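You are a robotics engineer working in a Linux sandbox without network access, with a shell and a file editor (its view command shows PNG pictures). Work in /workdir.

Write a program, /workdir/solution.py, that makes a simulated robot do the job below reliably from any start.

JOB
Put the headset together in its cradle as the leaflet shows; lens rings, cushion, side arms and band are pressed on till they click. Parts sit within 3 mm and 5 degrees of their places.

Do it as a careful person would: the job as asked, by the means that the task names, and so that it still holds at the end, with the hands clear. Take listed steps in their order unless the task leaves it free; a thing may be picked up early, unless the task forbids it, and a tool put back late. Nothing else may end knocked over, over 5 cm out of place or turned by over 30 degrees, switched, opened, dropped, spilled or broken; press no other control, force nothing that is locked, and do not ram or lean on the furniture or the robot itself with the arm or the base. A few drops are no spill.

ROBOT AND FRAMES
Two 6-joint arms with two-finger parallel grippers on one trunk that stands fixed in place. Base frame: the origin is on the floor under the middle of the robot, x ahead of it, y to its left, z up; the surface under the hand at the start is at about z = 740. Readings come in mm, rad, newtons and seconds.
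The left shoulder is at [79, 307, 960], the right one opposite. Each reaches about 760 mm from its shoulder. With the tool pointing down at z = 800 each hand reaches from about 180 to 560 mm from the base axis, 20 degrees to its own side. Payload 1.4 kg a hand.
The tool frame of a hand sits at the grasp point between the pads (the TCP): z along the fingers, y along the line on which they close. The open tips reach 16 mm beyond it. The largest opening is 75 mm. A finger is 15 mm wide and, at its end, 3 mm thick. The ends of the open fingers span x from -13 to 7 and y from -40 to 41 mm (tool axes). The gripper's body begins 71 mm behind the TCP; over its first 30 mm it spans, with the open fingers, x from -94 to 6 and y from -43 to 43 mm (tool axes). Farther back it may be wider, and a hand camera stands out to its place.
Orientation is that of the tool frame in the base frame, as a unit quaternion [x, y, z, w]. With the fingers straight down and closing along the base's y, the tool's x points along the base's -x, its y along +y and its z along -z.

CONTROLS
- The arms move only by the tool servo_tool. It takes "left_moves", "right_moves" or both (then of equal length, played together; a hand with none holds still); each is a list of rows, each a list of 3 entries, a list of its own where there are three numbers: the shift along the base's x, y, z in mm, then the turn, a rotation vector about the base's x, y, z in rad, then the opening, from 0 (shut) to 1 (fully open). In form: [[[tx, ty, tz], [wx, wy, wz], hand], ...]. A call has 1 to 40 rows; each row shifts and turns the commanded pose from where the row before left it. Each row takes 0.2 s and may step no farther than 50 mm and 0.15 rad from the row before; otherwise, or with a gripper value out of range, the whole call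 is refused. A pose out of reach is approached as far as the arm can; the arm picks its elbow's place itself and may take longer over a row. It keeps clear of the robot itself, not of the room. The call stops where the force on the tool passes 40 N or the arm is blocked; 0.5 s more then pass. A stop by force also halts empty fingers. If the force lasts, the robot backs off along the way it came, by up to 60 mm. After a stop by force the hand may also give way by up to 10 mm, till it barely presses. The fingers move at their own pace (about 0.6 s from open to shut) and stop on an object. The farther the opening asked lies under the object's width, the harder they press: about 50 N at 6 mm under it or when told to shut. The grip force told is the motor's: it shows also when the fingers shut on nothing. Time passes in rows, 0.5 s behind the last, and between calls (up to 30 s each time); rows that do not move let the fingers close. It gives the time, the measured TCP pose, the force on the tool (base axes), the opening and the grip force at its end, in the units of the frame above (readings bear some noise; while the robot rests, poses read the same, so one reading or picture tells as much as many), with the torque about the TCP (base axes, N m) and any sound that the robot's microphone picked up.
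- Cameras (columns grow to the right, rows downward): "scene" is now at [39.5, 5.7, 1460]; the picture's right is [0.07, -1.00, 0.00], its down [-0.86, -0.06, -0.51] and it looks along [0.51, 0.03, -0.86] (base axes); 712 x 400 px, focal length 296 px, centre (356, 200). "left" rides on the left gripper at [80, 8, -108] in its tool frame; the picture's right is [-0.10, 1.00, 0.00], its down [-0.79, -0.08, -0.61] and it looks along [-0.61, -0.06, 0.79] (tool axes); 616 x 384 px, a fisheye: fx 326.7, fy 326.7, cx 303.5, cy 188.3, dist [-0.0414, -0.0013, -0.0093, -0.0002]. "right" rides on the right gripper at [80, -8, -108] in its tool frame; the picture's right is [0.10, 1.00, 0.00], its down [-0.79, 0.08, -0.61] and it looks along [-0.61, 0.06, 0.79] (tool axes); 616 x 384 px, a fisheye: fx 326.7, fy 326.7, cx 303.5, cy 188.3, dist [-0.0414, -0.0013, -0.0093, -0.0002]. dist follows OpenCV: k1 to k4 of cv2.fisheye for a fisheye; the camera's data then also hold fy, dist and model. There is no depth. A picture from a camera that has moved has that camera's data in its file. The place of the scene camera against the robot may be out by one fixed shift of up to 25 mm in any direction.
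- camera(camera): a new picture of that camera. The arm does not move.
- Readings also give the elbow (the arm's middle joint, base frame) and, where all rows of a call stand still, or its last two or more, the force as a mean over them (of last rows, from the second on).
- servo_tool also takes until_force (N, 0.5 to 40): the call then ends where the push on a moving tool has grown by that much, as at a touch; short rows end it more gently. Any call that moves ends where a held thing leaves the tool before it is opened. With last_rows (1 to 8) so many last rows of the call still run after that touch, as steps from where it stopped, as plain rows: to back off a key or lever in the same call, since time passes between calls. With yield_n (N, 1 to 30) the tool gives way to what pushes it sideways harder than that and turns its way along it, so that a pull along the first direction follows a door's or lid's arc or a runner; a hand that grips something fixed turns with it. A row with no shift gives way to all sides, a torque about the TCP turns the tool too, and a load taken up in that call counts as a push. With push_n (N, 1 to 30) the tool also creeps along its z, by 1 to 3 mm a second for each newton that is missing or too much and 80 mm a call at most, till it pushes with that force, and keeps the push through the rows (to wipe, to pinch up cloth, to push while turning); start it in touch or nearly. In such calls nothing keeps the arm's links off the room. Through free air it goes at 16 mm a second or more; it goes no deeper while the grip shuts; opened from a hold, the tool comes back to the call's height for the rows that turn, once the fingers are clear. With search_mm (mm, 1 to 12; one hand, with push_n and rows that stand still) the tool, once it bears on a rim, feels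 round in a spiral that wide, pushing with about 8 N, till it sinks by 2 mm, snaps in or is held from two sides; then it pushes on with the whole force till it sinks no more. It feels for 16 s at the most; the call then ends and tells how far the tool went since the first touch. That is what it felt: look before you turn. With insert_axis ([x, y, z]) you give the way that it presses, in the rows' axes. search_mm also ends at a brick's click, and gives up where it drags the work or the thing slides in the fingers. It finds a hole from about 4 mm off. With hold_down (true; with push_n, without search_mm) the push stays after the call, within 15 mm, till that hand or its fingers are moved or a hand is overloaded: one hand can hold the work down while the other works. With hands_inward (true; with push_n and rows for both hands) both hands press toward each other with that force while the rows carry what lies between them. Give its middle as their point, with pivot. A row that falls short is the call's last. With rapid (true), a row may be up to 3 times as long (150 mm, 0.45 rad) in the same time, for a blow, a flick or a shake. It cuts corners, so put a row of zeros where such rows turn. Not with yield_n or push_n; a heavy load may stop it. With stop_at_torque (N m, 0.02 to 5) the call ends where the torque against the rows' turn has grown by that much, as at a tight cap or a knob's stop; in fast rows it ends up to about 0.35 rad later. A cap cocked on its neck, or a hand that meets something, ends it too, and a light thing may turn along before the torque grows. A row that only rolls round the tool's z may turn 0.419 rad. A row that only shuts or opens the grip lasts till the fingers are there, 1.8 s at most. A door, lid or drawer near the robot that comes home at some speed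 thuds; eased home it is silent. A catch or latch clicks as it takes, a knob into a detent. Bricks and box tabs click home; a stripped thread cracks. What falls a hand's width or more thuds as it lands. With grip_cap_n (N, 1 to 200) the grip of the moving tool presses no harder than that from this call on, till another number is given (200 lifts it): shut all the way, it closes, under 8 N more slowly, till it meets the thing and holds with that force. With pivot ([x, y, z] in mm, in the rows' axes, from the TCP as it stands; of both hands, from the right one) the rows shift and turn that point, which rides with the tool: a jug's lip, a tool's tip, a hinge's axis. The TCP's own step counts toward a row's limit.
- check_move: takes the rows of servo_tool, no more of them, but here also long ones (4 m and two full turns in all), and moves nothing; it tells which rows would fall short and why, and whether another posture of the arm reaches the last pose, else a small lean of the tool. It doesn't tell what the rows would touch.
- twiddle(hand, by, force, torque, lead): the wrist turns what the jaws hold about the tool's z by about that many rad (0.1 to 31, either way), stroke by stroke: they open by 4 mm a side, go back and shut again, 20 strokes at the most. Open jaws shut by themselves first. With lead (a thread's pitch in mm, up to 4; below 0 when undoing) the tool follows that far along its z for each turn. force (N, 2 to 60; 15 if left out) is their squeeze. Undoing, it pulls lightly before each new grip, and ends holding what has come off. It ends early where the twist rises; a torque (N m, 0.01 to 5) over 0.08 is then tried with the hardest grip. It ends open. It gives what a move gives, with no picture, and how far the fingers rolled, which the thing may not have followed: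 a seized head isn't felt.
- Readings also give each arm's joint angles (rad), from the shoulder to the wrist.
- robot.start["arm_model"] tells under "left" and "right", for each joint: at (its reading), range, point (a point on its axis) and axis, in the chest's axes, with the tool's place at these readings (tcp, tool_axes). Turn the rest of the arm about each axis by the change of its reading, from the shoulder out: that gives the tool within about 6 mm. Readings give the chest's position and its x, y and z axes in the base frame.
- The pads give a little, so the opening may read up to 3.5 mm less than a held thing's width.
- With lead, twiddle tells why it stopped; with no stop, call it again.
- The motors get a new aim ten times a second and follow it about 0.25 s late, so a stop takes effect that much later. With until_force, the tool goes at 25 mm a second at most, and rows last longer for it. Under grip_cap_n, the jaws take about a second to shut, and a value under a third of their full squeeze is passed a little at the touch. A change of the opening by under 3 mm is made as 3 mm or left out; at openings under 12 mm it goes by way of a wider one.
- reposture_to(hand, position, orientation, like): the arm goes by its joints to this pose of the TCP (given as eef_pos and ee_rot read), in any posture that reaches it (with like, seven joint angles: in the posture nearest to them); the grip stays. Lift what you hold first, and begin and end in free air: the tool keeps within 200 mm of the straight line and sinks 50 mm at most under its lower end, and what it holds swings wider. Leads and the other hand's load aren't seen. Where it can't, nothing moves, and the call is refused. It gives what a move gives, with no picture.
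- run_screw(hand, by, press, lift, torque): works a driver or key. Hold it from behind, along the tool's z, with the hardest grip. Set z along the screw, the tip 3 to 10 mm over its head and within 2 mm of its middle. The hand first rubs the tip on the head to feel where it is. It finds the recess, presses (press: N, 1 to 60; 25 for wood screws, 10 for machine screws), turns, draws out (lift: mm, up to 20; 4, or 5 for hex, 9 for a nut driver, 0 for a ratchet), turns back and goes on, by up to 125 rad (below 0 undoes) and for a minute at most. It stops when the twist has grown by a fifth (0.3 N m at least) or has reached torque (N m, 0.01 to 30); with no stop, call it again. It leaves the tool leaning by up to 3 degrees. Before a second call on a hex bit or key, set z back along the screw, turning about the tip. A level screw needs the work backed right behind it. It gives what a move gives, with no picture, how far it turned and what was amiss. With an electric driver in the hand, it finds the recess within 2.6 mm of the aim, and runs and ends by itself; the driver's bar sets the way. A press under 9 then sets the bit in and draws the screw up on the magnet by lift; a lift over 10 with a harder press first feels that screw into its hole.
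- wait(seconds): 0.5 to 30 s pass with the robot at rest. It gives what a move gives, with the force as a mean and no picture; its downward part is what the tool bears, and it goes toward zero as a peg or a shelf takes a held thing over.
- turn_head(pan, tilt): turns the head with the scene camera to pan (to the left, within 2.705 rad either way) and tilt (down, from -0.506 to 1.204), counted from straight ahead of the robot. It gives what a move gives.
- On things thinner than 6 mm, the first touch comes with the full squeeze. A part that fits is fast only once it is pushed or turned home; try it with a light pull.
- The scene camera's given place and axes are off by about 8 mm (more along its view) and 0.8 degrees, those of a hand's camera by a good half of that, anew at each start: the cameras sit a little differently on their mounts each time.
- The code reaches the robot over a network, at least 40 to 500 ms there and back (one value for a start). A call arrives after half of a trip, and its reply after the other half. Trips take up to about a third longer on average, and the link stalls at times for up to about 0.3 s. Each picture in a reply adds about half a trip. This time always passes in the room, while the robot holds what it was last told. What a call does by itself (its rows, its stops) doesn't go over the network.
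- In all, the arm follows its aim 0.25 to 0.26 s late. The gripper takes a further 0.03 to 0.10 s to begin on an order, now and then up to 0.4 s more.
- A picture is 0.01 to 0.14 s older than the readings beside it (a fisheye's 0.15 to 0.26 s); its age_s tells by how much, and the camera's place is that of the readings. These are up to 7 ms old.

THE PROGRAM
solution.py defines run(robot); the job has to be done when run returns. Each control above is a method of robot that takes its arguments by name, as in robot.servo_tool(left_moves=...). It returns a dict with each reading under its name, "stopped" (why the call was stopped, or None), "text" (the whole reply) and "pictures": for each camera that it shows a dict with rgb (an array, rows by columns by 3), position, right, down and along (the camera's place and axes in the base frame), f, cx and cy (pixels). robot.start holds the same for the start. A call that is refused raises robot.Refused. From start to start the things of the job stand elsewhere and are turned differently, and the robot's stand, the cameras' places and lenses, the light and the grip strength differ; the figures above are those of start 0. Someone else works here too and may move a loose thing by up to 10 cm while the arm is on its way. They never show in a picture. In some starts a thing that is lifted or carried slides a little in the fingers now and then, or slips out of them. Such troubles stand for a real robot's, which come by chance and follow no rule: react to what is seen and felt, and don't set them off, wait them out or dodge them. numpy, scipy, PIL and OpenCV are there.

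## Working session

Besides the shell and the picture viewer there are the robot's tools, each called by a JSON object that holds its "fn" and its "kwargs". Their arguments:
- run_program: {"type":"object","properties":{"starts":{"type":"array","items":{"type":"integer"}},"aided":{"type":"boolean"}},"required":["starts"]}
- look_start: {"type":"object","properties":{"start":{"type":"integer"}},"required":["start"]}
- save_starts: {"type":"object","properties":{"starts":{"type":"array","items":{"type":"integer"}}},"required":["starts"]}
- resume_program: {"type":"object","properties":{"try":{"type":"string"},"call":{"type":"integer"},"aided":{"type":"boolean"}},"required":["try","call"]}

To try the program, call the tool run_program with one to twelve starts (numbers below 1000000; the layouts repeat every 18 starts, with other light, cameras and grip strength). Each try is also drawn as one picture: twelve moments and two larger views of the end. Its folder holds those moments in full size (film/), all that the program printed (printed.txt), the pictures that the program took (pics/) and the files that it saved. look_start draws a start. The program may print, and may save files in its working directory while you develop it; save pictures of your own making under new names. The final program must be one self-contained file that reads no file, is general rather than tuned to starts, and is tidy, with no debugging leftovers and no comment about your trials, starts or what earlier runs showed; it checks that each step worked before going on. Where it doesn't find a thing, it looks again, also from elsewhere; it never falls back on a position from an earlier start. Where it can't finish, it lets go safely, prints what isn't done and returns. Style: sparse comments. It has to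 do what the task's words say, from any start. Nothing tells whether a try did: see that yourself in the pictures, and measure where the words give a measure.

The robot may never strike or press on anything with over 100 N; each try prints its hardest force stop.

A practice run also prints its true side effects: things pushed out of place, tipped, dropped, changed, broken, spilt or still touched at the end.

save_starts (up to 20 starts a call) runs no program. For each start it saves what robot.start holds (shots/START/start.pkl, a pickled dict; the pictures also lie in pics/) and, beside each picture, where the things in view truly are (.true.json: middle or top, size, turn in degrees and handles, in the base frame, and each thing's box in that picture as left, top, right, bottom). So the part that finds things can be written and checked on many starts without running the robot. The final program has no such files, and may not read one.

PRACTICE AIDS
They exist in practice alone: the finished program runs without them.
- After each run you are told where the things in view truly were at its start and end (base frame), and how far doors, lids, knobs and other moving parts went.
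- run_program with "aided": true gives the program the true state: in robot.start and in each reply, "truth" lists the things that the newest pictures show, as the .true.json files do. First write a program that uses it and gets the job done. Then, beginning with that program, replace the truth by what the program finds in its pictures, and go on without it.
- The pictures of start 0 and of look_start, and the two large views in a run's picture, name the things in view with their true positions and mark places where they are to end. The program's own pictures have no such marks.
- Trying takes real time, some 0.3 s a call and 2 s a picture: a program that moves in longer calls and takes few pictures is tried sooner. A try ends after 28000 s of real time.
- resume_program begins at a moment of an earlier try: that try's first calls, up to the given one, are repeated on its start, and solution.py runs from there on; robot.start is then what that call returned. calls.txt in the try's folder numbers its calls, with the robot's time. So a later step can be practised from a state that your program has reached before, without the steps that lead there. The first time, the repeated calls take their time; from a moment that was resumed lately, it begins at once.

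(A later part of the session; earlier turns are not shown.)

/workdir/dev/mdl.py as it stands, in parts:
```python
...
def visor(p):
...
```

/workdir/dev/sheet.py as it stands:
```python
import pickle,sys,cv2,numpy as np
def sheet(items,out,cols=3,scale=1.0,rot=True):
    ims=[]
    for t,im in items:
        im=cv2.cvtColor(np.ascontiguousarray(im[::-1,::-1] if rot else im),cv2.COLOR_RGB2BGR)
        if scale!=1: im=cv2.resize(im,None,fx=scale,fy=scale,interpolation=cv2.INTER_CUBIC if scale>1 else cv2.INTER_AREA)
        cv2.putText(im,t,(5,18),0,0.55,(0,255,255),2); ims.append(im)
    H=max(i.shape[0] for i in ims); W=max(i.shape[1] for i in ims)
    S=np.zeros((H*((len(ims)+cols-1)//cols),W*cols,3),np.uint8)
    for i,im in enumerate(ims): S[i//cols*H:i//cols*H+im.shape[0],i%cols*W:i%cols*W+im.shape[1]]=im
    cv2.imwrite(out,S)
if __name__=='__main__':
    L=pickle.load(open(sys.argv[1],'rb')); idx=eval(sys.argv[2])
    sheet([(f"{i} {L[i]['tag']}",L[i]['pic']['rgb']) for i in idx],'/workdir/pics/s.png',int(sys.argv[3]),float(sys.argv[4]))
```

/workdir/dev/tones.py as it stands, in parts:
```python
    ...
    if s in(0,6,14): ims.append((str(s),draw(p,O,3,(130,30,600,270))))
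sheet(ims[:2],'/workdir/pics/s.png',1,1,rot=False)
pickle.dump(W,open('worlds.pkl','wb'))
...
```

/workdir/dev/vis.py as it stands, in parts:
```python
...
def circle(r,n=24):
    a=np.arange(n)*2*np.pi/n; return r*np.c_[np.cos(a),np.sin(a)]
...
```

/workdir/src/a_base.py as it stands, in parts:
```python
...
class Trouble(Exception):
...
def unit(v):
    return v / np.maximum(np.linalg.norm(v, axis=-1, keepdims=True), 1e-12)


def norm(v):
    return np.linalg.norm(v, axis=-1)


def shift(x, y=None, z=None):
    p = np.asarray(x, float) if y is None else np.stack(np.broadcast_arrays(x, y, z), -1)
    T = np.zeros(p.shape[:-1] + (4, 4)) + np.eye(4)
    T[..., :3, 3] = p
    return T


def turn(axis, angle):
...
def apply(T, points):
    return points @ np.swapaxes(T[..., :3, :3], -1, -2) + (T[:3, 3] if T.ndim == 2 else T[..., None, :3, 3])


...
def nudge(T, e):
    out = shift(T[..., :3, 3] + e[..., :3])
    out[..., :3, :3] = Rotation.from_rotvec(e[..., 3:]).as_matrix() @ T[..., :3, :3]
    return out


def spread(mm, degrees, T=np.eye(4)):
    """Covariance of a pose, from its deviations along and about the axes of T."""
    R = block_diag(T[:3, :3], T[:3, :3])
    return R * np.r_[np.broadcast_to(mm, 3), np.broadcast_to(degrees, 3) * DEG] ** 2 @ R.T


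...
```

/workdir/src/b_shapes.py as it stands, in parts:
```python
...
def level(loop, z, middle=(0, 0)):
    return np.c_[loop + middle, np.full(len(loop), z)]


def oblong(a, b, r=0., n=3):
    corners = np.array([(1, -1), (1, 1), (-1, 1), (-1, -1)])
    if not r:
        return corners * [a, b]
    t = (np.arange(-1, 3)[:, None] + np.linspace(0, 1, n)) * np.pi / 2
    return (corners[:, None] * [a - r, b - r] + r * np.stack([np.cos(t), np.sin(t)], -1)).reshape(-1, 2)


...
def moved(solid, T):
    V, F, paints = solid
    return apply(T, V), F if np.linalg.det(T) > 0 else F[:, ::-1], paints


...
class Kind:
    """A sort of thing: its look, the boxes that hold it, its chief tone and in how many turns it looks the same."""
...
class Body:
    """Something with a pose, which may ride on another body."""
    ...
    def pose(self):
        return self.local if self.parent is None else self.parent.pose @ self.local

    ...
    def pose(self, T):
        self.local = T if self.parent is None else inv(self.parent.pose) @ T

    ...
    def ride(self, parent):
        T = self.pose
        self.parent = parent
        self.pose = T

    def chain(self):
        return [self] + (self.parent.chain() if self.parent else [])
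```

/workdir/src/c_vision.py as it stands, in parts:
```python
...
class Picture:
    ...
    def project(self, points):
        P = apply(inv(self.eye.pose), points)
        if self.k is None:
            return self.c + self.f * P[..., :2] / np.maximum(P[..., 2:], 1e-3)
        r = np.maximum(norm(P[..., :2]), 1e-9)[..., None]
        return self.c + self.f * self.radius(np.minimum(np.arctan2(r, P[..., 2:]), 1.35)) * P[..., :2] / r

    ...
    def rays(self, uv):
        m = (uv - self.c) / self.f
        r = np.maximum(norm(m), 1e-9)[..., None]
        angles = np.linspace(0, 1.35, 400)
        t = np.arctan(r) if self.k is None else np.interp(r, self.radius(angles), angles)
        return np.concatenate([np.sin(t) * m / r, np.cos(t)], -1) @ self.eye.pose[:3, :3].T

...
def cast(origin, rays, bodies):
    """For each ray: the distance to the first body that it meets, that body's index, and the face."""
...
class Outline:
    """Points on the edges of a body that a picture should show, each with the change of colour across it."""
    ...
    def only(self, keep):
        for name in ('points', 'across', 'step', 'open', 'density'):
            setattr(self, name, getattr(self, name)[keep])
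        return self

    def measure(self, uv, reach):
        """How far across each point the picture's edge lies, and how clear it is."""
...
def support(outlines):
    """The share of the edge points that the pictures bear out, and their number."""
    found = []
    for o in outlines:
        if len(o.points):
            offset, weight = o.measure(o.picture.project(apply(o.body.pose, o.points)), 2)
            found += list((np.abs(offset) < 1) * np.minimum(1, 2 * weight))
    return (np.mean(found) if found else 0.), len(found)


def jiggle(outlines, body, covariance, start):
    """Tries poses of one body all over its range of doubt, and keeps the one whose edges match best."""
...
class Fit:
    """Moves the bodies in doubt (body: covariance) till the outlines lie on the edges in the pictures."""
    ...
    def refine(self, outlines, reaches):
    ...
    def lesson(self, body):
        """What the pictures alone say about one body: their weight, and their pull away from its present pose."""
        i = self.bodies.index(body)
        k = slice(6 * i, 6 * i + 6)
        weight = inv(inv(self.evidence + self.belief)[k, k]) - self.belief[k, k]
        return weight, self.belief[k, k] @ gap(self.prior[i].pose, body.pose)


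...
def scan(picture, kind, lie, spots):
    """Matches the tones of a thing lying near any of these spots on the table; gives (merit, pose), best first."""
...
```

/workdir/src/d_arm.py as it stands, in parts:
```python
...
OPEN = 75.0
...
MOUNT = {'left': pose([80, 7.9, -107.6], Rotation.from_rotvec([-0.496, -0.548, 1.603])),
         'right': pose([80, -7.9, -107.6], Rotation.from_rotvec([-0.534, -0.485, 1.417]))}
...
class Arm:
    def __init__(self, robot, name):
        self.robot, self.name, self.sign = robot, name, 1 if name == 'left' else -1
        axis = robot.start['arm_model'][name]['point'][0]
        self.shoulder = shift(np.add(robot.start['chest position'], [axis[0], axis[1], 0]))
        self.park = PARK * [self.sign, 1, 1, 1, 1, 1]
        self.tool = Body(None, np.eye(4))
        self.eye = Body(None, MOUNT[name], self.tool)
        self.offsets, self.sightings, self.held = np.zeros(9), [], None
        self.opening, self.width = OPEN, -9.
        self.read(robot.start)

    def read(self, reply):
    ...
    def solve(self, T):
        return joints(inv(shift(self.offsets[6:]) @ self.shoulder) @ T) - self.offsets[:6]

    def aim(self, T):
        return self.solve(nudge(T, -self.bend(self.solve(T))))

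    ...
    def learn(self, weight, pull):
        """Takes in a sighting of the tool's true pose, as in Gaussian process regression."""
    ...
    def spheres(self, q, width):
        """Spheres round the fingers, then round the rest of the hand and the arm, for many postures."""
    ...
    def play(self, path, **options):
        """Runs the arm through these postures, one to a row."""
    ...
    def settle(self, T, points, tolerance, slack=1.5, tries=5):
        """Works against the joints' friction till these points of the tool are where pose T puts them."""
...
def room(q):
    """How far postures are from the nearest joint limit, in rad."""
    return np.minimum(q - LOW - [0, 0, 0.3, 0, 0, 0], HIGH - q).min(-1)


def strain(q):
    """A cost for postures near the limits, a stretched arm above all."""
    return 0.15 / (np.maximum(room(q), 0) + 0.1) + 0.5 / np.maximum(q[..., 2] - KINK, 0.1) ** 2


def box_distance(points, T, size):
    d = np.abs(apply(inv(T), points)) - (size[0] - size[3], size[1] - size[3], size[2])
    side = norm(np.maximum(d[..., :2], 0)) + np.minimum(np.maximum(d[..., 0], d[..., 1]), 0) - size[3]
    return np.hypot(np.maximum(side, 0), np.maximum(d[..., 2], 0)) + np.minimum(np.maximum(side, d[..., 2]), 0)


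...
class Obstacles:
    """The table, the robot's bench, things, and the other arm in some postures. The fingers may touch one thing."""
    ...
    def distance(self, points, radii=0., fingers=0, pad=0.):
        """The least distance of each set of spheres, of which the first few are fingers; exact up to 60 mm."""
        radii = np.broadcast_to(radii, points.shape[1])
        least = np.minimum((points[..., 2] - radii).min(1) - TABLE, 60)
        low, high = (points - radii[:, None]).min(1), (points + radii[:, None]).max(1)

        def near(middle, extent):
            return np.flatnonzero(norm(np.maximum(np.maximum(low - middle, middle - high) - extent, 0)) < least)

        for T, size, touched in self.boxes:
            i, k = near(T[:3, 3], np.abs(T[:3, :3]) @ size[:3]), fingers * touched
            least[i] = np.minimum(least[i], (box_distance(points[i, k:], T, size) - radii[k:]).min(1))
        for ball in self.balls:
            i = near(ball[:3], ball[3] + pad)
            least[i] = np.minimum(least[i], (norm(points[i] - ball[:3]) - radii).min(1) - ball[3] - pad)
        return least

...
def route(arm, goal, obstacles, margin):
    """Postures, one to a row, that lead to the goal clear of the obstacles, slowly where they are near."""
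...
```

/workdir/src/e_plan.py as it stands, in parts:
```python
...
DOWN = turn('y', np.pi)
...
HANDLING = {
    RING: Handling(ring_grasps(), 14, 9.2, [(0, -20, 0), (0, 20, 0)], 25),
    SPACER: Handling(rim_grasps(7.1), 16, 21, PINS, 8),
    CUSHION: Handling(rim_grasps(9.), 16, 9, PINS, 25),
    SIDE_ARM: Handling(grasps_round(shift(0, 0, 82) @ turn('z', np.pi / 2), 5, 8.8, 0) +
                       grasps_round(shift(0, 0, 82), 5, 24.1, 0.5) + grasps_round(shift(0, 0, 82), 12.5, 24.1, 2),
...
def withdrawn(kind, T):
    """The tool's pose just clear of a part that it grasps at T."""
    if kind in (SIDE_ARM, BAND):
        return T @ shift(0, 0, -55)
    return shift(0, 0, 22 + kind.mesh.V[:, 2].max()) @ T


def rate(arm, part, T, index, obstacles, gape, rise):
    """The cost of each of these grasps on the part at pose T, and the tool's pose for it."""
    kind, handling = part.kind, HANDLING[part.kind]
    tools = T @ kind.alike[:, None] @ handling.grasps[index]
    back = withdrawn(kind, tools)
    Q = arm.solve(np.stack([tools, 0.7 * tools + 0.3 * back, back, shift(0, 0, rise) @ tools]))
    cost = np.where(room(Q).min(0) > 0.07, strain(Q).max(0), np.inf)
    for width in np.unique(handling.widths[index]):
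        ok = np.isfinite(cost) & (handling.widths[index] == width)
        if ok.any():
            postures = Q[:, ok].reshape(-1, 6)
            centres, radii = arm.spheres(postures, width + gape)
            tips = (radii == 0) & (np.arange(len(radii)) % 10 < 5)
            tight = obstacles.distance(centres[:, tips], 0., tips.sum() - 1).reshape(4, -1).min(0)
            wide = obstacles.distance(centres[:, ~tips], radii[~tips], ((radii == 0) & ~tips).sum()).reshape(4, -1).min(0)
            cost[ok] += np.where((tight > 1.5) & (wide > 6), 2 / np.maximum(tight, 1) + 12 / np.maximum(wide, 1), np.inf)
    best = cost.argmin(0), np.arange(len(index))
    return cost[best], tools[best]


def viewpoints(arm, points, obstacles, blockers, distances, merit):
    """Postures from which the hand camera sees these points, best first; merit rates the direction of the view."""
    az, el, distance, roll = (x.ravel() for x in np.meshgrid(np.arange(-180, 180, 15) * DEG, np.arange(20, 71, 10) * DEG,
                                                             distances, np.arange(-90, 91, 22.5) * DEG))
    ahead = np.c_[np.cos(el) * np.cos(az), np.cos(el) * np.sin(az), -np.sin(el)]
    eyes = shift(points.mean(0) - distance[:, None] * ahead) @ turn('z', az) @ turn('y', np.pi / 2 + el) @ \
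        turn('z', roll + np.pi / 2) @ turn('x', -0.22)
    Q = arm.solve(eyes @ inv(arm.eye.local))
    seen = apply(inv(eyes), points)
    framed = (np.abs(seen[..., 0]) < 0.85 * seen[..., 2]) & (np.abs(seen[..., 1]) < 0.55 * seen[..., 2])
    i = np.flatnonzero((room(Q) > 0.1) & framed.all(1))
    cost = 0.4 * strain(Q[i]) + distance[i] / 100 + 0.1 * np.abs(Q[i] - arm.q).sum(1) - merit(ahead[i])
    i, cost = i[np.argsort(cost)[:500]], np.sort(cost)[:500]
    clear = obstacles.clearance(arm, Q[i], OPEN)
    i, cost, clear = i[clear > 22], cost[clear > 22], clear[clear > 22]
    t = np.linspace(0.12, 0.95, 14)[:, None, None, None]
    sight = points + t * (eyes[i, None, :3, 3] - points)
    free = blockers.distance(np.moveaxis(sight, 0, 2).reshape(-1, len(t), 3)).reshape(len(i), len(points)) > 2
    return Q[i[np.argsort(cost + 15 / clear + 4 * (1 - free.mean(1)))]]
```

```bash
cd /workdir/src && cat > f_job.py <<'EOF'
from e_plan import *
#CUT

# ---------------------------------------------------------------- the job

STANDING = np.eye(4)
EVERYWHERE = [(x, y) for x in np.arange(220, 900, 64) for y in np.arange(-704, 750, 64)]
HEAD_DOUBT = spread(14, 0.8)
SEATS = [(RING, [shift(x, LENS[1], FACE) for x in (-LENS[0], LENS[0])]),
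         (SPACER, [shift(0, 0, FACE)]),
         (CUSHION, [shift(0, 0, FACE + 12)]),
         (SIDE_ARM, [shift(x, 0, 54.3 - PLUG) for x in (-SOCKET, SOCKET)]),
         (BAND, [shift(0, 0, 54.3 - PLUG + TONGUE)])]


def note(*args):
    pass


def around(body, radius):
    steps = np.arange(-3, 4) * 56.
    return [body.pose[:2, 3] + (x, y) for x in steps for y in steps if np.hypot(x, y) <= radius]


def overlap(a, b):
    points = apply(a.pose, a.mesh.P[::5])
    return np.mean(np.min([box_distance(points, b.pose @ T, size) for T, size in b.kind.boxes], 0) < -1) > 0.2


def find(picture, kind, spots, scene, doubt, lies=(STANDING,)):
    """The pose at which a thing of this kind best explains the picture, or None."""
    best = 1.25, None
    for lie in lies:
        bodies = [(merit, Body(kind, T)) for merit, T in scan(picture, kind, lie, spots) if merit > 0.5]
        for merit, body in [x for x in bodies if not any(b.kind and overlap(x[1], b) for b in scene)][:3]:
            jiggle([Outline(picture, body, scene + [body])], body, doubt, body.pose)
            fit = Fit({body: doubt})
            for reaches in ((5, 3), (2, 2)):
                outline = Outline(picture, body, scene + [body])
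                fit.refine([outline], reaches)
            share, count = support([outline])
            note('   find', kind.name, round(merit, 2), round(share, 2), count, body.pose[:3, 3])
            if count > 12 and merit + share > best[0]:
                best = merit + share, body.pose
    return best[1]


class Job:
    def __init__(self, robot):
        self.robot = robot
        self.arms = [Arm(robot, 'left'), Arm(robot, 'right')]
        self.things, self.visor = [], None
        self.head_error = np.eye(4)

    def other(self, arm):
        return self.arms[arm is self.arms[0]]

    def scene(self, *without):
        return [b for b in self.things if not any(x in without for x in b.chain())] + [a.tool for a in self.arms]

    def obstacles(self, arm, touch=None):
        return Obstacles([b for b in self.things if b is not arm.held], self.other(arm), touch=touch)

    def travel(self, arm, goal, touch=None):
        for margin in (28, 14):
            path = route(arm, goal, self.obstacles(arm, touch), margin)
            if path is not None:
                if arm.play(path):
                    raise Trouble(f'the {arm.name} arm was stopped on its way: {arm.reply["stopped"]}')
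                return
        raise Trouble(f'no free way for the {arm.name} arm')

    def park(self, arm):
        if np.abs(arm.q - arm.park).max() > 0.15:
            self.travel(arm, arm.park)

    def picture(self, arm):
        return Picture(self.robot.camera(camera=arm.name)['pictures'][arm.name], arm.eye)

    # ---- seeing

    def head_picture(self, pan=0., tilt=1.):
        self.robot.turn_head(pan=pan, tilt=tilt)
        data = self.robot.camera(camera='scene')['pictures']['scene']
        given = pose(data['position'], Rotation.from_matrix(np.c_[data['right'], data['down'], data['along']]))
        return Picture(data, Body(None, self.head_error, Body(None, given)))

    def survey(self):
        for arm in self.arms:
            self.park(arm)
        wanted = [VISOR, LEAFLET, SPACER, CUSHION, BAND, FULL_BLOCK, REST, RING, RING]
        picture = self.head_picture()
        for kind in list(wanted):
            T = find(picture, kind, EVERYWHERE, self.scene(), spread([4, 4, 8], [0.7, 0.7, 4]))
            if T is not None:
                wanted.remove(kind)
                self.things.append(Body(BLOCK if kind is FULL_BLOCK else kind, T))
                if kind is FULL_BLOCK:
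                    self.things += [Body(SIDE_ARM, slot, self.things[-1]) for slot in SLOTS]
        if wanted:
            note('not found', [k.name for k in wanted])
        self.visor = self.things[0]
        loose = [b for b in self.things if b.parent is None]
        rise = np.median([b.pose[2, 3] - TABLE for b in loose])
        for b in loose:
            b.pose = shift(*b.pose[:2, 3], TABLE) @ turn('z', np.arctan2(b.pose[1, 0], b.pose[0, 0]))
        doubt = {picture.eye: HEAD_DOUBT, **{b: self.lying(b, 15, 5) for b in loose}}
        fit = Fit(doubt)
        for reaches in ((6, 4), (3, 2, 2)):
            outlines = [Outline(picture, b, self.scene()) for b in self.things]
            fit.refine(outlines, reaches)
        self.head_error = picture.eye.local
        self.seen([picture], outlines)

    def seen(self, pictures, outlines):
        pass

    def lying(self, body, mm, degrees):
        if body.kind is BAND:
            return spread([mm, mm, 3], [0.5, 2, degrees], body.pose)
        return spread([mm, mm, 0.2], [0.1, 0.1, degrees])

    def study(self, pictures, arms, extra=None, rough=()):
        """Fits the hands and the things near them to these pictures; gives each thing's support and edge count."""
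        scene = self.scene()
        doubt = {arm.tool: arm.doubt() for arm in arms}
        targets = [b for b in self.things if b.kind is not LEAFLET and
                   min(norm(b.middle - p.eye.pose[:3, 3]) for p in pictures) < 480]
        for b in targets:
            if b.parent is None and b is not self.visor:
                doubt[b] = self.lying(b, 6, 3)
            elif b.parent and b.parent.kind is BLOCK:
                doubt[b] = spread(0.4, [0.8, 0.8, 1.5])
            elif b.parent and b.parent.kind is None:
                doubt[b] = spread([2.5, 0.7, 2.5], [2, 4, 2], b.parent.pose)
        doubt.update(extra or {})
        before = {b: b.local for b in doubt}
        for body in rough:
            seen = [body] if body.kind else [self.visor]
            jiggle([Outline(p, b, scene) for p in pictures for b in seen if body.kind or p.eye.parent is body],
                   body, doubt[body], body.pose)
        fit = Fit(doubt)
        for reaches in ((7, 5, 4), (3, 2, 2)):
            outlines = [Outline(p, b, scene) for p in pictures for b in targets]
            fit.refine(outlines, reaches)
            if reaches[0] > 3:
                targets = [b for b in targets if support([o for o in outlines if o.body is b])[0] > 0.35]
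        result = {b: support([o for o in outlines if o.body is b]) for b in self.things}
        self.seen(pictures, outlines)
        for b in doubt:
            if b.kind and result[b][0] < 0.55:
                b.local = before[b]
        for arm in arms:
            arm.learn(*fit.lesson(arm.tool))
        note('  study', {b.kind.name[:6]: (round(s, 2), n) for b, (s, n) in result.items() if n},
             *[gap(before[a.tool], a.tool.pose) / [1, 1, 1, DEG, DEG, DEG] for a in arms])
        return result

    def view(self, arm, points, distances=(220, 270), merit=lambda ahead: 0., obstacles=None, blockers=None):
        obstacles = obstacles or self.obstacles(arm)
        for q in viewpoints(arm, points, obstacles, blockers or obstacles, distances, merit)[:4]:
            path = route(arm, q, self.obstacles(arm), 28)
            if path is not None:
                arm.play(path)
                return True
        return False

    def calibrate(self, arm):
        """Finds how the camera sits on the hand, from the fingers, and how the arm is off, from the visor."""
        arm.opening = 40.
        self.travel(arm, arm.solve(shift(300, 330 * arm.sign, 980) @ turn('y', 0.3) @ DOWN))
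        picture, doubt = self.picture(arm), spread([3, 3, 5], 0.2, arm.eye.pose)

        def fingers():
            outline = Outline(picture, arm.tool, [arm.tool])
            return [outline.only(outline.open & (outline.points[:, 2] > -55) & (outline.points[:, 0] > -55))]

        fit = Fit({arm.eye: doubt})
        jiggle(fingers(), arm.eye, doubt, arm.eye.pose)
        for reaches in ((6, 4), (3, 2, 2)):
            fit.refine(fingers(), reaches)
        self.seen([picture], fingers())
        note('mount', arm.name, gap(MOUNT[arm.name], arm.eye.local) / [1, 1, 1, DEG, DEG, DEG], support(fingers()))
        arm.opening = OPEN
        corners = apply(self.visor.pose, level(oblong(100, 50), 40))
        base = unit((self.visor.middle - arm.shoulder[:3, 3]) * [1, 1, 0])
        for swing, steep, distance in ((0, 0.9, 300), (0.6, 0.6, 240), (-0.6, 0.6, 240)):
            wish = apply(turn('z', swing), base * np.cos(steep)) - UP * np.sin(steep)
            if not self.view(arm, corners, [distance], lambda ahead: 15 * ahead @ wish):
                continue
            picture = self.picture(arm)
            if not arm.sightings:
                T = find(picture, VISOR, around(self.visor, 85), [arm.tool], spread([8, 8, 12], [3, 3, 4]))
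                if T is None:
                    continue
                arm.tool.pose = self.visor.pose @ inv(T) @ arm.tool.pose
            self.study([picture], [arm], rough=[arm.tool])
        note('offsets', arm.offsets[:6] / DEG, arm.offsets[6:])
        self.park(arm)

    def spot(self, arm, part):
        """Looks for a part near where it was last seen."""
        body = part.parent or part
        kind = body.kind
        if body is not part:
            riders = [moved(s, b.local) for b in self.things if b.parent is body for s in b.kind.solids]
            kind = Kind(kind.name, kind.solids + riders, [], kind.tone, 1)
        picture = self.picture(arm)
        T = find(picture, kind, around(body, 130), self.scene(body), spread([3, 3, 3], [1, 1, 4]))
        if T is None:
            return False
        T = shift(*T[:2, 3], body.pose[2, 3]) @ turn('z', np.arctan2(T[1, 0], T[0, 0]))
        body.pose = min(T @ body.kind.alike, key=lambda A: norm(gap(A, body.pose)[3:])) if body is part else T
        return self.study([picture], [arm])[part][0] > 0.55

    # ---- handling

    def options(self, part, seats, arms):
        """Ways to take the part and put it on a seat at one go: (cost, arm, part, grasp, tool pose, seat)."""
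        handling, found = HANDLING[part.kind], []
        index = np.arange(len(handling.grasps))
        for arm in arms:
            taking, tools = rate(arm, part, part.pose, index, Obstacles(self.things, touch=part), handling.gape, 28)
            for seat in seats:
                placed = Body(part.kind, self.visor.pose @ seat)
                obstacles = Obstacles([b for b in self.things if b is not part] + [placed], touch=placed)
                cost = taking + handling.costs + rate(arm, part, placed.pose, index, obstacles, 8, handling.engage + 18)[0]
                k = cost.argmin()
                found.append((cost[k], arm, part, k, tools[k], seat))
        return found

    def take(self, arm, part, k, tool):
        handling = HANDLING[part.kind]
        grip = inv(part.pose) @ tool
        arm.opening = handling.widths[k] + handling.gape
        self.travel(arm, arm.aim(withdrawn(part.kind, tool)))
        arm.grip(arm.opening)
        if self.study([self.picture(arm)], [arm], rough=[part])[part][0] < 0.55:
            return False
        tool = part.pose @ grip
        tip = np.array([[0, 0, 12.]])
        arm.settle(withdrawn(part.kind, tool), tip, 2, 4, 2)
        back = withdrawn(part.kind, tool)
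        arm.line(nudge(tool, 0.12 * gap(tool, back)))
        arm.settle(tool, tip, 1.2, 1.5, 4)
        note('  at grasp', gap(tool, arm.tool.pose) / [1, 1, 1, DEG, DEG, DEG], arm.reply[arm.name + '_contact_force'])
        arm.grip(0)
        note('  width', arm.width, handling.widths[k], arm.reply[arm.name + '_finger_force'], gap(tool, arm.tool.pose) / [1, 1, 1, DEG, DEG, DEG])
        part.ride(arm.tool)
        part.local = shift(0, -apply(part.local, apply(grip, np.zeros(3)))[1], 0) @ part.local
        arm.held = part
        expected = part.local
        arm.line(shift(0, 0, 30) @ arm.tool.pose, 5)
        note('  lifted', arm.width, arm.reply['stopped'])
        self.study([self.picture(arm)], [arm], rough=[part])
        note('  in hand', gap(expected, part.local) / [1, 1, 1, DEG, DEG, DEG])
        return True

    def put_on(self, arm, part, seat):
        handling, helper = HANDLING[part.kind], self.other(arm)
        placed = Body(part.kind, self.visor.pose @ seat)
        rest = [b for b in self.things if b is not part]
        goals = placed.pose @ part.kind.alike
        cost = rate_tools(arm, part.kind, goals @ inv(part.local), np.full(len(goals), arm.width),
                          Obstacles(rest + [placed], touch=placed), 8, handling.engage + 18)
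        goal = goals[cost.argmin()]
        note('  goal cost', cost.min())

        def above(height):
            return shift(0, 0, handling.engage + height) @ goal @ inv(part.local)

        postures = arm.aim(above(18)), arm.aim(above(-handling.engage)), arm.aim(withdrawn(part.kind, above(-handling.engage)))
        self.travel(arm, postures[0])
        own = unit(apply(goal, handling.guides.mean(0)) - apply(above(0), arm.eye.local[:3, 3]))
        marks = apply(shift(0, 0, handling.engage + 4) @ goal, handling.guides)
        watching = self.view(helper, marks, (190, 230, 280), lambda ahead: 3 * norm(np.cross(ahead, own)) + 2 * ahead[:, 2],
                             Obstacles(self.things, arm, postures), Obstacles(rest, arm, postures[:2]))
        note('  watching', watching, helper.q)
        arms = [arm, helper] if watching else [arm]
        for height in (18, 4, 4):
            arm.settle(above(height), apply(part.local, handling.guides), 0.7 if height < 10 else 3, 1.5 if height < 10 else 5)
            note('  read miss', (apply(part.pose, handling.guides) - apply(above(height) @ part.local, handling.guides)).ravel())
            self.study([self.picture(a) for a in arms], arms, rough=[helper.tool, part] if height > 10 and watching else [])
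            miss = apply(part.pose, handling.guides) - apply(above(height) @ part.local, handling.guides)
            note('  seen miss', miss.ravel(), gap(goal, part.pose)[3:] / DEG)
            if height < 10 and norm(miss[:, :2]).max() < 0.9:
                break
        self.push(arm, part, goal)
        self.study([self.picture(a) for a in arms], arms)
        note('  pushed', gap(goal, part.pose) / [1, 1, 1, DEG, DEG, DEG])
        arm.grip(arm.width + 10)
        note('  opened', gap(goal, part.pose) / [1, 1, 1, DEG, DEG, DEG])
        arm.held = None
        part.ride(self.visor)
        part.pose = goal
        arm.line(withdrawn(part.kind, arm.tool.pose), 6)
        result = self.study([self.picture(a) for a in arms], arms, {part: spread(2, 2)}, [part])
        note('  final', gap(goal, part.pose) / [1, 1, 1, DEG, DEG, DEG], result[part])

    def push(self, arm, part, goal):
        handling = HANDLING[part.kind]
        for force, rows in ((6, 8), (handling.press, 8)):
            arm.play([arm.q] * rows, push_n=force, insert_axis=[0, 0, -1])
            note('  push', force, gap(goal, part.pose) / [1, 1, 1, DEG, DEG, DEG], arm.reply[arm.name + '_contact_force'], arm.reply['text'])

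    def fit_next(self, kind, seats):
        parts = [b for b in self.things if b.kind is kind and b.parent is not self.visor]
        cost, arm, part, k, tool, seat = min((o for p in parts for o in self.options(p, seats, self.arms)), key=lambda o: o[0])
        note(kind.name, arm.name, cost, k)
        if cost > 99:
            raise Trouble('no plan')
        self.park(self.other(arm))
        arm.opening = OPEN
        self.view(arm, apply(part.pose, part.mesh.P[::len(part.mesh.P) // 12]), blockers=Obstacles([b for b in self.things if b is not part]))
        if not self.spot(arm, part):
            raise Trouble('lost')
        cost, arm, part, k, tool, seat = min(self.options(part, seats, [arm]), key=lambda o: o[0])
        if not self.take(arm, part, k, tool):
            raise Trouble('not taken')
        self.checkpoint('held')
        self.put_on(arm, part, seat)

    def checkpoint(self, tag):
        pass

    def free(self, kind, seats):
        taken = [b.local[:3, 3] for b in self.things if b.kind is kind and b.parent is self.visor]
        return [s for s in seats if all(norm(s[:3, 3] - t) > 20 for t in taken)]

    def begin(self):
        self.survey()
        for arm in self.arms:
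            self.calibrate(arm)

    def work(self):
        for kind, seats in SEATS:
            while self.free(kind, seats):
                self.checkpoint('next')
                self.fit_next(kind, self.free(kind, seats))
        for arm in self.arms:
            self.park(arm)


def run(robot):
    job = Job(robot)
    job.begin()
    job.work()
EOF
python3 - <<'EOF'
s=open('e_plan.py').read()
a=s.index('def rate('); b=s.index('def viewpoints')
s=s[:a]+'''def rate_tools(arm, kind, tools, widths, obstacles, gape, rise):
    """The cost of each tool pose on a part, with the way in and the lift; infinite where it can't be done."""
    back = withdrawn(kind, tools)
    Q = arm.solve(np.stack([tools, 0.7 * tools + 0.3 * back, back, shift(0, 0, rise) @ tools]))
    cost = np.where(room(Q).min(0) > 0.05, strain(Q).max(0), np.inf)
    for width in np.unique(widths):
        ok = np.isfinite(cost) & (widths == width)
        if ok.any():
            centres, radii = arm.spheres(Q[:, ok].reshape(-1, 6), width + gape)
            tips = (radii == 0) & (np.arange(len(radii)) % 10 < 5)
            tight, wide = (obstacles.distance(centres[:, k], radii[k], (radii[k] == 0).sum()).reshape(4, -1).min(0)
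                           for k in (tips, ~tips))
            cost[ok] += np.where((tight > 1) & (wide > 6), 2 / np.maximum(tight, 1) + 12 / np.maximum(wide, 1), np.inf)
    return cost


def rate(arm, part, T, index, obstacles, gape, rise):
    """The cost of each of these grasps on the part at pose T, and the tool's pose for it."""
    handling = HANDLING[part.kind]
    tools = T @ part.kind.alike[:, None] @ handling.grasps[index]
    cost = rate_tools(arm, part.kind, tools, handling.widths[index], obstacles, gape, rise)
    best = cost.argmin(0), np.arange(len(index))
    return cost[best], tools[best]


'''+s[b:]
open('e_plan.py','w').write(s)
s=open('d_arm.py').read()
s=s.replace('''            i, k = near(T[:3, 3], np.abs(T[:3, :3]) @ size[:3]), fingers * touched
            least[i] = np.minimum(least[i], (box_distance(points[i, k:], T, size) - radii[k:]).min(1))
''','''            i, k = near(T[:3, 3], np.abs(T[:3, :3]) @ size[:3]), fingers * touched
            least[i] = np.minimum(least[i], (box_distance(points[i, k:], T, size) - radii[k:]).min(1, initial=60))
''')
open('d_arm.py','w').write(s)
EOF
cat > /workdir/build.py <<'EOF'
import sys
parts=['a_base','b_shapes','c_vision','d_arm','e_plan','f_job']
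def source():
    out=''
    for p in parts:
        s=open(f'/workdir/src/{p}.py').read()
        out+='\n'+s.split('#CUT\n')[1] if '#CUT' in s else s
    return out
if __name__=='__main__': open('/workdir/dev/sol.py','w').write(source())
EOF
cat > /workdir/dev/runner.py <<'EOF'
import os,sys,pickle,time,traceback,io
os.environ.setdefault('OMP_NUM_THREADS','1')
import numpy as np,cv2
import sol
from sol import *
np.set_printoptions(precision=1,suppress=True,linewidth=220,legacy='1.25')
class Rec:
    def __init__(s,robot,n0=0): s.robot=robot; s.start=robot.start; s.Refused=robot.Refused; s.log=[]; s.n=n0; s.truth=None; s.f=open('calls.pkl','wb'); pickle.dump(robot.start,s.f)
    def __getattr__(s,name):
        def call(**kw):
            s.n+=1
            r=getattr(s.robot,name)(**kw); pickle.dump((name,kw,r),s.f); s.f.flush()
            if r.get('truth'): s.truth=r['truth']
            return r
        return call
KINDS={k:v for k,v in vars(sol).items() if isinstance(v,Kind)}
class P(pickle.Pickler):
    def persistent_id(s,o):
        if isinstance(o,Rec): return 'robot'
        for k,v in KINDS.items():
            if o is v: return k
            if o is v.mesh: return k+'.mesh'
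def load(path,robot):
    class U(pickle.Unpickler):
        def persistent_load(s,i): return robot if i=='robot' else KINDS[i[:-5]].mesh if i.endswith('.mesh') else KINDS[i]
    return U(open(path,'rb')).load()
STATE=dict(rec=None,log=None,t0=time.time(),quiet=True)
def note(*a):
    line=f"[{STATE['rec'].n}] "+' '.join(f'{x:.2f}' if isinstance(x,float) else str(x) for x in a)
    print(line,file=STATE['log'],flush=True)
def overlay(p,outlines,s=2):
    im=cv2.resize((255*(np.clip(p.image,0,255)/255.)**0.8).astype(np.uint8),None,fx=s,fy=s,interpolation=cv2.INTER_CUBIC)
    for o in outlines:
        if o.picture is p and len(o.points):
            uv=p.project(apply(o.body.pose,o.points)); off,w=o.measure(uv,2)
            for u,ok in zip(uv,(np.abs(off)<1)&(w>0.25)): cv2.circle(im,tuple(((u+.5)*s-.5).round().astype(int)),1,(0,255,0) if ok else (255,0,0),-1)
    return im if p.k is None else im[::-1,::-1]
def seen(self,pictures,outlines):
    os.makedirs('ov',exist_ok=True)
    for i,p in enumerate(pictures): cv2.imwrite(f"ov/{STATE['rec'].n:03d}_{i}.jpg",np.ascontiguousarray(overlay(p,outlines)[...,::-1]))
def checkpoint(self,tag):
    os.makedirs('ck',exist_ok=True); P(open(f"ck/{STATE['rec'].n:03d}.pkl",'wb')).dump(self); note('== checkpoint',tag,f"{time.time()-STATE['t0']:.0f}s real, {time.process_time():.0f}s cpu")
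sol.note=note; Job.seen=seen; Job.checkpoint=checkpoint
def main(robot,resume=None,then=None):
    rec=STATE['rec']=Rec(robot,int(resume[-7:-4]) if resume else 0); STATE['log']=open('notes.txt','w')
    try:
        if resume: then(load(resume,rec))
        else: sol.run(rec)
    except Exception:
        note(traceback.format_exc()); print(traceback.format_exc()[-600:])
    note('end',f"{time.time()-STATE['t0']:.0f}s real, {time.process_time():.0f}s cpu")
EOF
cat > /workdir/solution.py <<'EOF'
import sys; sys.path.insert(0,'/workdir/dev')
import runner
def run(robot): runner.main(robot)
EOF
cat > /workdir/dev/ov.py <<'EOF'
import sys,glob,cv2,numpy as np
run=glob.glob(f'/workdir/runs/{sys.argv[1]}*')[0]; sc=float(sys.argv[2]); cols=int(sys.argv[3]); ims=[]
for n in sys.argv[4:]:
    for f in sorted(glob.glob(f'{run}/ov/{int(n.split("_")[0]):03d}_{n.split("_")[1] if "_" in n else "*"}.jpg')):
        im=cv2.resize(cv2.imread(f),None,fx=sc,fy=sc,interpolation=cv2.INTER_AREA); cv2.putText(im,f[-9:-4],(5,20),0,0.7,(0,255,255),2); ims.append(im)
H=max(i.shape[0] for i in ims); W=max(i.shape[1] for i in ims)
S=np.zeros((H*((len(ims)+cols-1)//cols),W*cols,3),np.uint8)
for i,im in enumerate(ims): S[i//cols*H:i//cols*H+im.shape[0],i%cols*W:i%cols*W+im.shape[1]]=im
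cv2.imwrite('/workdir/pics/s.png',S)
EOF
cd /workdir; python3 build.py; cat > dev/fake.py <<'EOF'
"""A kinematic stand-in that draws its pictures from the models: catches coding slips before a real try."""
import sys,os,pickle,copy; sys.path.insert(0,'/workdir/dev')
import runner; from runner import *
from tv import survey
class Fake:
    class Refused(Exception): pass
    def __init__(s,n):
        s.start=pickle.load(open(f'/workdir/shots/{n}/start.pkl','rb')); s.r=dict(s.start); s.n=n
        s.T={h:pose(s.r[h+'_eef_pos'],Rotation.from_quat(s.r[h+'_ee_rot'])) for h in('left','right')}
    def servo_tool(s,**kw):
        for h in s.T:
            for a,b,g in kw.get(h+'_moves',[]):
                assert norm(np.array(a))<=50 and norm(np.array(b))<=0.15,(a,b)
                s.T[h]=nudge(s.T[h],np.r_[a,b]); s.r[h+'_width']=max(g*75,8)
            s.r[h+'_eef_pos']=s.T[h][:3,3].tolist(); s.r[h+'_ee_rot']=Rotation.from_matrix(s.T[h][:3,:3]).as_quat().tolist()
        s.r['text']=''; return dict(s.r)
    def turn_head(s,**kw): return dict(s.r)
    def wait(s,**kw): return dict(s.r)
    def camera(s,camera):
        if camera=='scene': return dict(pictures=dict(scene=survey(s.n)['pic']))
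        d=dict(s.start['pictures'][camera]); p=Picture(d,Body(None,s.T[camera]@MOUNT[camera])); scene=JOB[0].scene()
        uv=np.stack(np.meshgrid(np.arange(616.),np.arange(384.)),-1).reshape(-1,2)
        depth,ow,fa=[np.concatenate(x) for x in zip(*[cast(p.eye.pose[:3,3],r,scene) for r in np.array_split(p.rays(uv),12)])]
        col=np.zeros((len(uv),3))+PAINT_RGB[0]
        for k,b in enumerate(scene): col[ow==k]=PAINT_RGB[b.mesh.paint[fa[ow==k]]]*(0.75+0.25*b.mesh.N[fa[ow==k]]@b.pose[2,:3])[:,None]
        d['rgb']=col.reshape(384,616,3).astype(np.uint8); return dict(pictures={camera:d})
JOB=[]; init=Job.__init__
def hook(self,robot): JOB.append(self); init(self,robot)
Job.__init__=hook
if __name__=='__main__':
    os.makedirs('/workdir/runs/fake',exist_ok=True); os.chdir('/workdir/runs/fake'); main(Fake(int(sys.argv[1])))
EOF
cd dev; export OMP_NUM_THREADS=1; time python3 fake.py 2; cut -c1-200 ../runs/fake/notes.txt | head -70; tail -3 ../runs/fake/notes.txt
```

```text
[4]    find visor 0.86 0.98 821 [488.58  31.9  740.54]
[4]    find visor 0.80 0.89 812 [488.52  31.77 741.03]
[4]    find visor 0.60 0.98 822 [487.71  31.76 741.99]
[4]    find leaflet 0.79 0.99 270 [783.69 127.3  744.49]
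[4]    find leaflet 0.72 0.99 270 [783.4  125.84 745.96]
[4]    find leaflet 0.70 1.00 230 [785.22 128.79 742.52]
[4]    find spacer 0.72 0.99 494 [558.47 202.82 737.3 ]
[4]    find spacer 0.64 0.81 504 [555.32 201.48 741.61]
[4]    find spacer 0.52 0.50 494 [556.75 181.91 737.8 ]
[4]    find cushion 0.86 0.89 469 [561.8  377.6  738.58]
[4]    find cushion 0.77 0.75 467 [562.73 378.61 737.36]
[4]    find cushion 0.66 0.61 482 [562.56 387.29 736.97]
[4]    find band 0.87 0.92 291 [ 502.81 -428.06  737.65]
[4]    find band 0.62 0.73 40 [873.5  -73.96 740.39]
[4]    find band 0.61 0.39 270 [ 514.94 -414.68  733.13]
[4]    find slotted block 0.82 0.94 332 [ 366.19 -213.72  746.25]
[4]    find slotted block 0.72 0.56 293 [ 369.17 -212.15  737.22]
[4]    find slotted block 0.64 0.94 328 [ 366.71 -214.21  743.94]
[4]    find band rest 0.81 0.98 87 [ 531.16 -366.01  737.46]
[4]    find band rest 0.67 0.60 146 [330.5  687.4  724.76]
[4]    find band rest 0.66 0.60 146 [371.99 688.18 723.64]
[4]    find lens ring 0.72 0.92 36 [ 550.08 -249.08  740.37]
[4]    find lens ring 0.72 0.80 30 [350.67  47.77 739.18]
[4]    find lens ring 0.60 0.92 36 [ 567.1  -257.52  715.53]
[4]    find lens ring 0.72 0.80 30 [350.67  47.77 739.18]
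[4]    find lens ring 0.60 0.86 7 [ 574.89 -261.13  704.27]
[4]    find lens ring 0.53 0.64 28 [373.02  55.31 714.12]
[6] mount left [-0.    0.1   0.07  0.04  0.01  0.02] (0.9963263052423551, 199)
[8]    find visor 0.90 1.00 1157 [488.79  31.32 740.01]
[8]    find visor 0.84 0.71 1168 [488.77  31.33 740.03]
[8]    find visor 0.64 0.32 1003 [535.91  78.25 738.15]
[8]   study {'visor': (1.0, 1156), 'spacer': (1.0, 243), 'cushio': (1.0, 390), 'slotte': (1.0, 12), 'side a': (1.0, 34)} [ 0.01  0.03 -0.02 -0.01  0.   -0.01]
[10]   study {'visor': (1.0, 1069), 'spacer': (1.0, 450), 'cushio': (1.0, 399), 'lens r': (1.0, 67)} [-0.24 -0.06 -0.   -0.03 -0.04  0.01]
[12]   study {'visor': (1.0, 1075), 'spacer': (1.0, 379), 'slotte': (1.0, 62), 'side a': (1.0, 72)} [-0.06  0.15  0.02 -0.03 -0.07  0.01]
[12] offsets [-0.01  0.01 -0.01  0.01  0.04  0.03] [-0.03  0.04  0.05]
[15] mount right [ 0.01  0.05 -0.02  0.01 -0.02  0.02] (1.0, 199)
[17]    find visor 0.89 1.00 1154 [488.85  31.46 740.04]
[17]    find visor 0.84 0.70 1165 [488.84  31.45 740.07]
[17]    find visor 0.64 0.31 1006 [535.84 -14.83 740.67]
[17]   study {'visor': (1.0, 1151), 'spacer': (1.0, 510), 'slotte': (1.0, 64), 'side a': (1.0, 14), 'band r': (1.0, 62), 'lens r': (1.0, 120)} [-0.05 -0.01 -0.02  0.   -0.02  0.  ]
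[19]   study {'visor': (1.0, 1068), 'spacer': (1.0, 364)} [-0.08 -0.06 -0.03  0.02 -0.04  0.01]
[21]   study {'visor': (1.0, 1072), 'spacer': (1.0, 450), 'cushio': (1.0, 397), 'lens r': (1.0, 68)} [-0.03 -0.    0.04  0.02 -0.03 -0.01]
[21] offsets [-0.    0.01  0.   -0.01  0.01  0.02] [-0.02  0.01  0.01]
[22] == checkpoint next 8s real, 9s cpu
[22] lens ring left 3.94 9
[24]    find lens ring 0.81 1.00 116 [353.4   47.83 740.  ]
[24]    find lens ring 0.55 0.07 124 [382.45  20.32 740.93]
[24]   study {'visor': (1.0, 824), 'spacer': (1.0, 458), 'slotte': (1.0, 65), 'side a': (1.0, 18), 'lens r': (1.0, 116)} [-0.03  0.07  0.04 -0.03 -0.02 -0.02]
[27]   study {'visor': (1.0, 799), 'spacer': (1.0, 177), 'slotte': (1.0, 64), 'side a': (1.0, 42), 'lens r': (1.0, 122)} [-0.01 -0.07 -0.    0.01 -0.    0.02]
[29]   at grasp [ 0. -0.  0.  0.  0.  0.] [-0.6, -0.3, 0.3]
[30]   width 8 46.80 0.10 [ 0. -0.  0.  0.  0.  0.]
[31]   lifted 8 None
[32]   study {'visor': (1.0, 670), 'spacer': (1.0, 171), 'slotte': (1.0, 133), 'side a': (0.98, 42), 'lens r': (1.0, 99)} [ 0.04 -0.05 -0.01  0.01  0.01  0.02]
[32]   in hand [ 0.06 -0.03 -0.09 -0.47 -0.01 -1.18]
[32] == checkpoint held 10s real, 10s cpu
[32]   goal cost 2.19
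[34]   watching True [0.62 0.26 2.09 0.01 0.11 0.02]
[34]   read miss [-0.  0. -0. -0.  0. -0.]
[36]   study {'visor': (1.0, 1590), 'spacer': (1.0, 247), 'cushio': (1.0, 442), 'band': (1.0, 122), 'slotte': (1.0, 172), 'side a': (1.0, 115), 'band r': (1.0, 58), 'lens r': (0.99, 160)} [ 0.03 -0.05
[36]   seen miss [ 0.32 -0.05  0.03 -0.33  0.12  0.02] [-0.01  0.    0.96]
[37]   read miss [-0.  0. -0. -0.  0. -0.]
[39]   study {'visor': (0.99, 1539), 'spacer': (1.0, 239), 'cushio': (1.0, 454), 'band': (1.0, 74), 'slotte': (1.0, 171), 'side a': (1.0, 117), 'band r': (1.0, 56), 'lens r': (1.0, 167)} [ 0.   -0.   
[39]   seen miss [ 0.07  0.01 -0.01 -0.06  0.05  0.01] [ 0.02 -0.04  0.19]
[40]   push 6 [ 0.    0.03 13.2   0.02 -0.04  0.19] [-0.6, -0.3, 0.3] 
[41]   push 25 [ 0.    0.03 13.2   0.02 -0.04  0.19] [-0.6, -0.3, 0.3] 
[43]   study {'visor': (1.0, 1538), 'spacer': (1.0, 238), 'cushio': (1.0, 457), 'band': (1.0, 76), 'slotte': (1.0, 172), 'side a': (1.0, 117), 'band r': (1.0, 56), 'lens r': (1.0, 169)} [ 0.  0. -0. -
[43]   pushed [ 0.01  0.07 13.21  0.05 -0.06  0.36]
[44]   opened [ 0.01  0.07 13.21  0.05 -0.06  0.36]
[47]   study {'visor': (0.99, 1528), 'spacer': (1.0, 227), 'cushio': (1.0, 460), 'band': (1.0, 31), 'slotte': (1.0, 172), 'side a': (1.0, 111), 'band r': (1.0, 57), 'lens r': (1.0, 180)} [ 0.01 -0.01 
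[47]   final [ 0.03 -0.01 -0.01 -0.06 -0.06 -0.21] (1.0, 180)
[204]   study {'visor': (1.0, 138), 'spacer': (1.0, 99), 'cushio': (1.0, 497), 'band': (1.0, 373), 'side a': (1.0, 60), 'band r': (1.0, 43), 'lens r': (1.0, 54)} [-0.05  0.04  0.    0.02 -0.    0.04] [ 0.    0.03  0.   -0.    0.   -0.01]
[204]   final [ 0.06  0.03  0.02 -0.01  0.01 -0.08] (1.0, 373)
[206] end 40s real, 41s cpu
real	0m40.796s
user	0m40.026s
sys	0m0.808s
```

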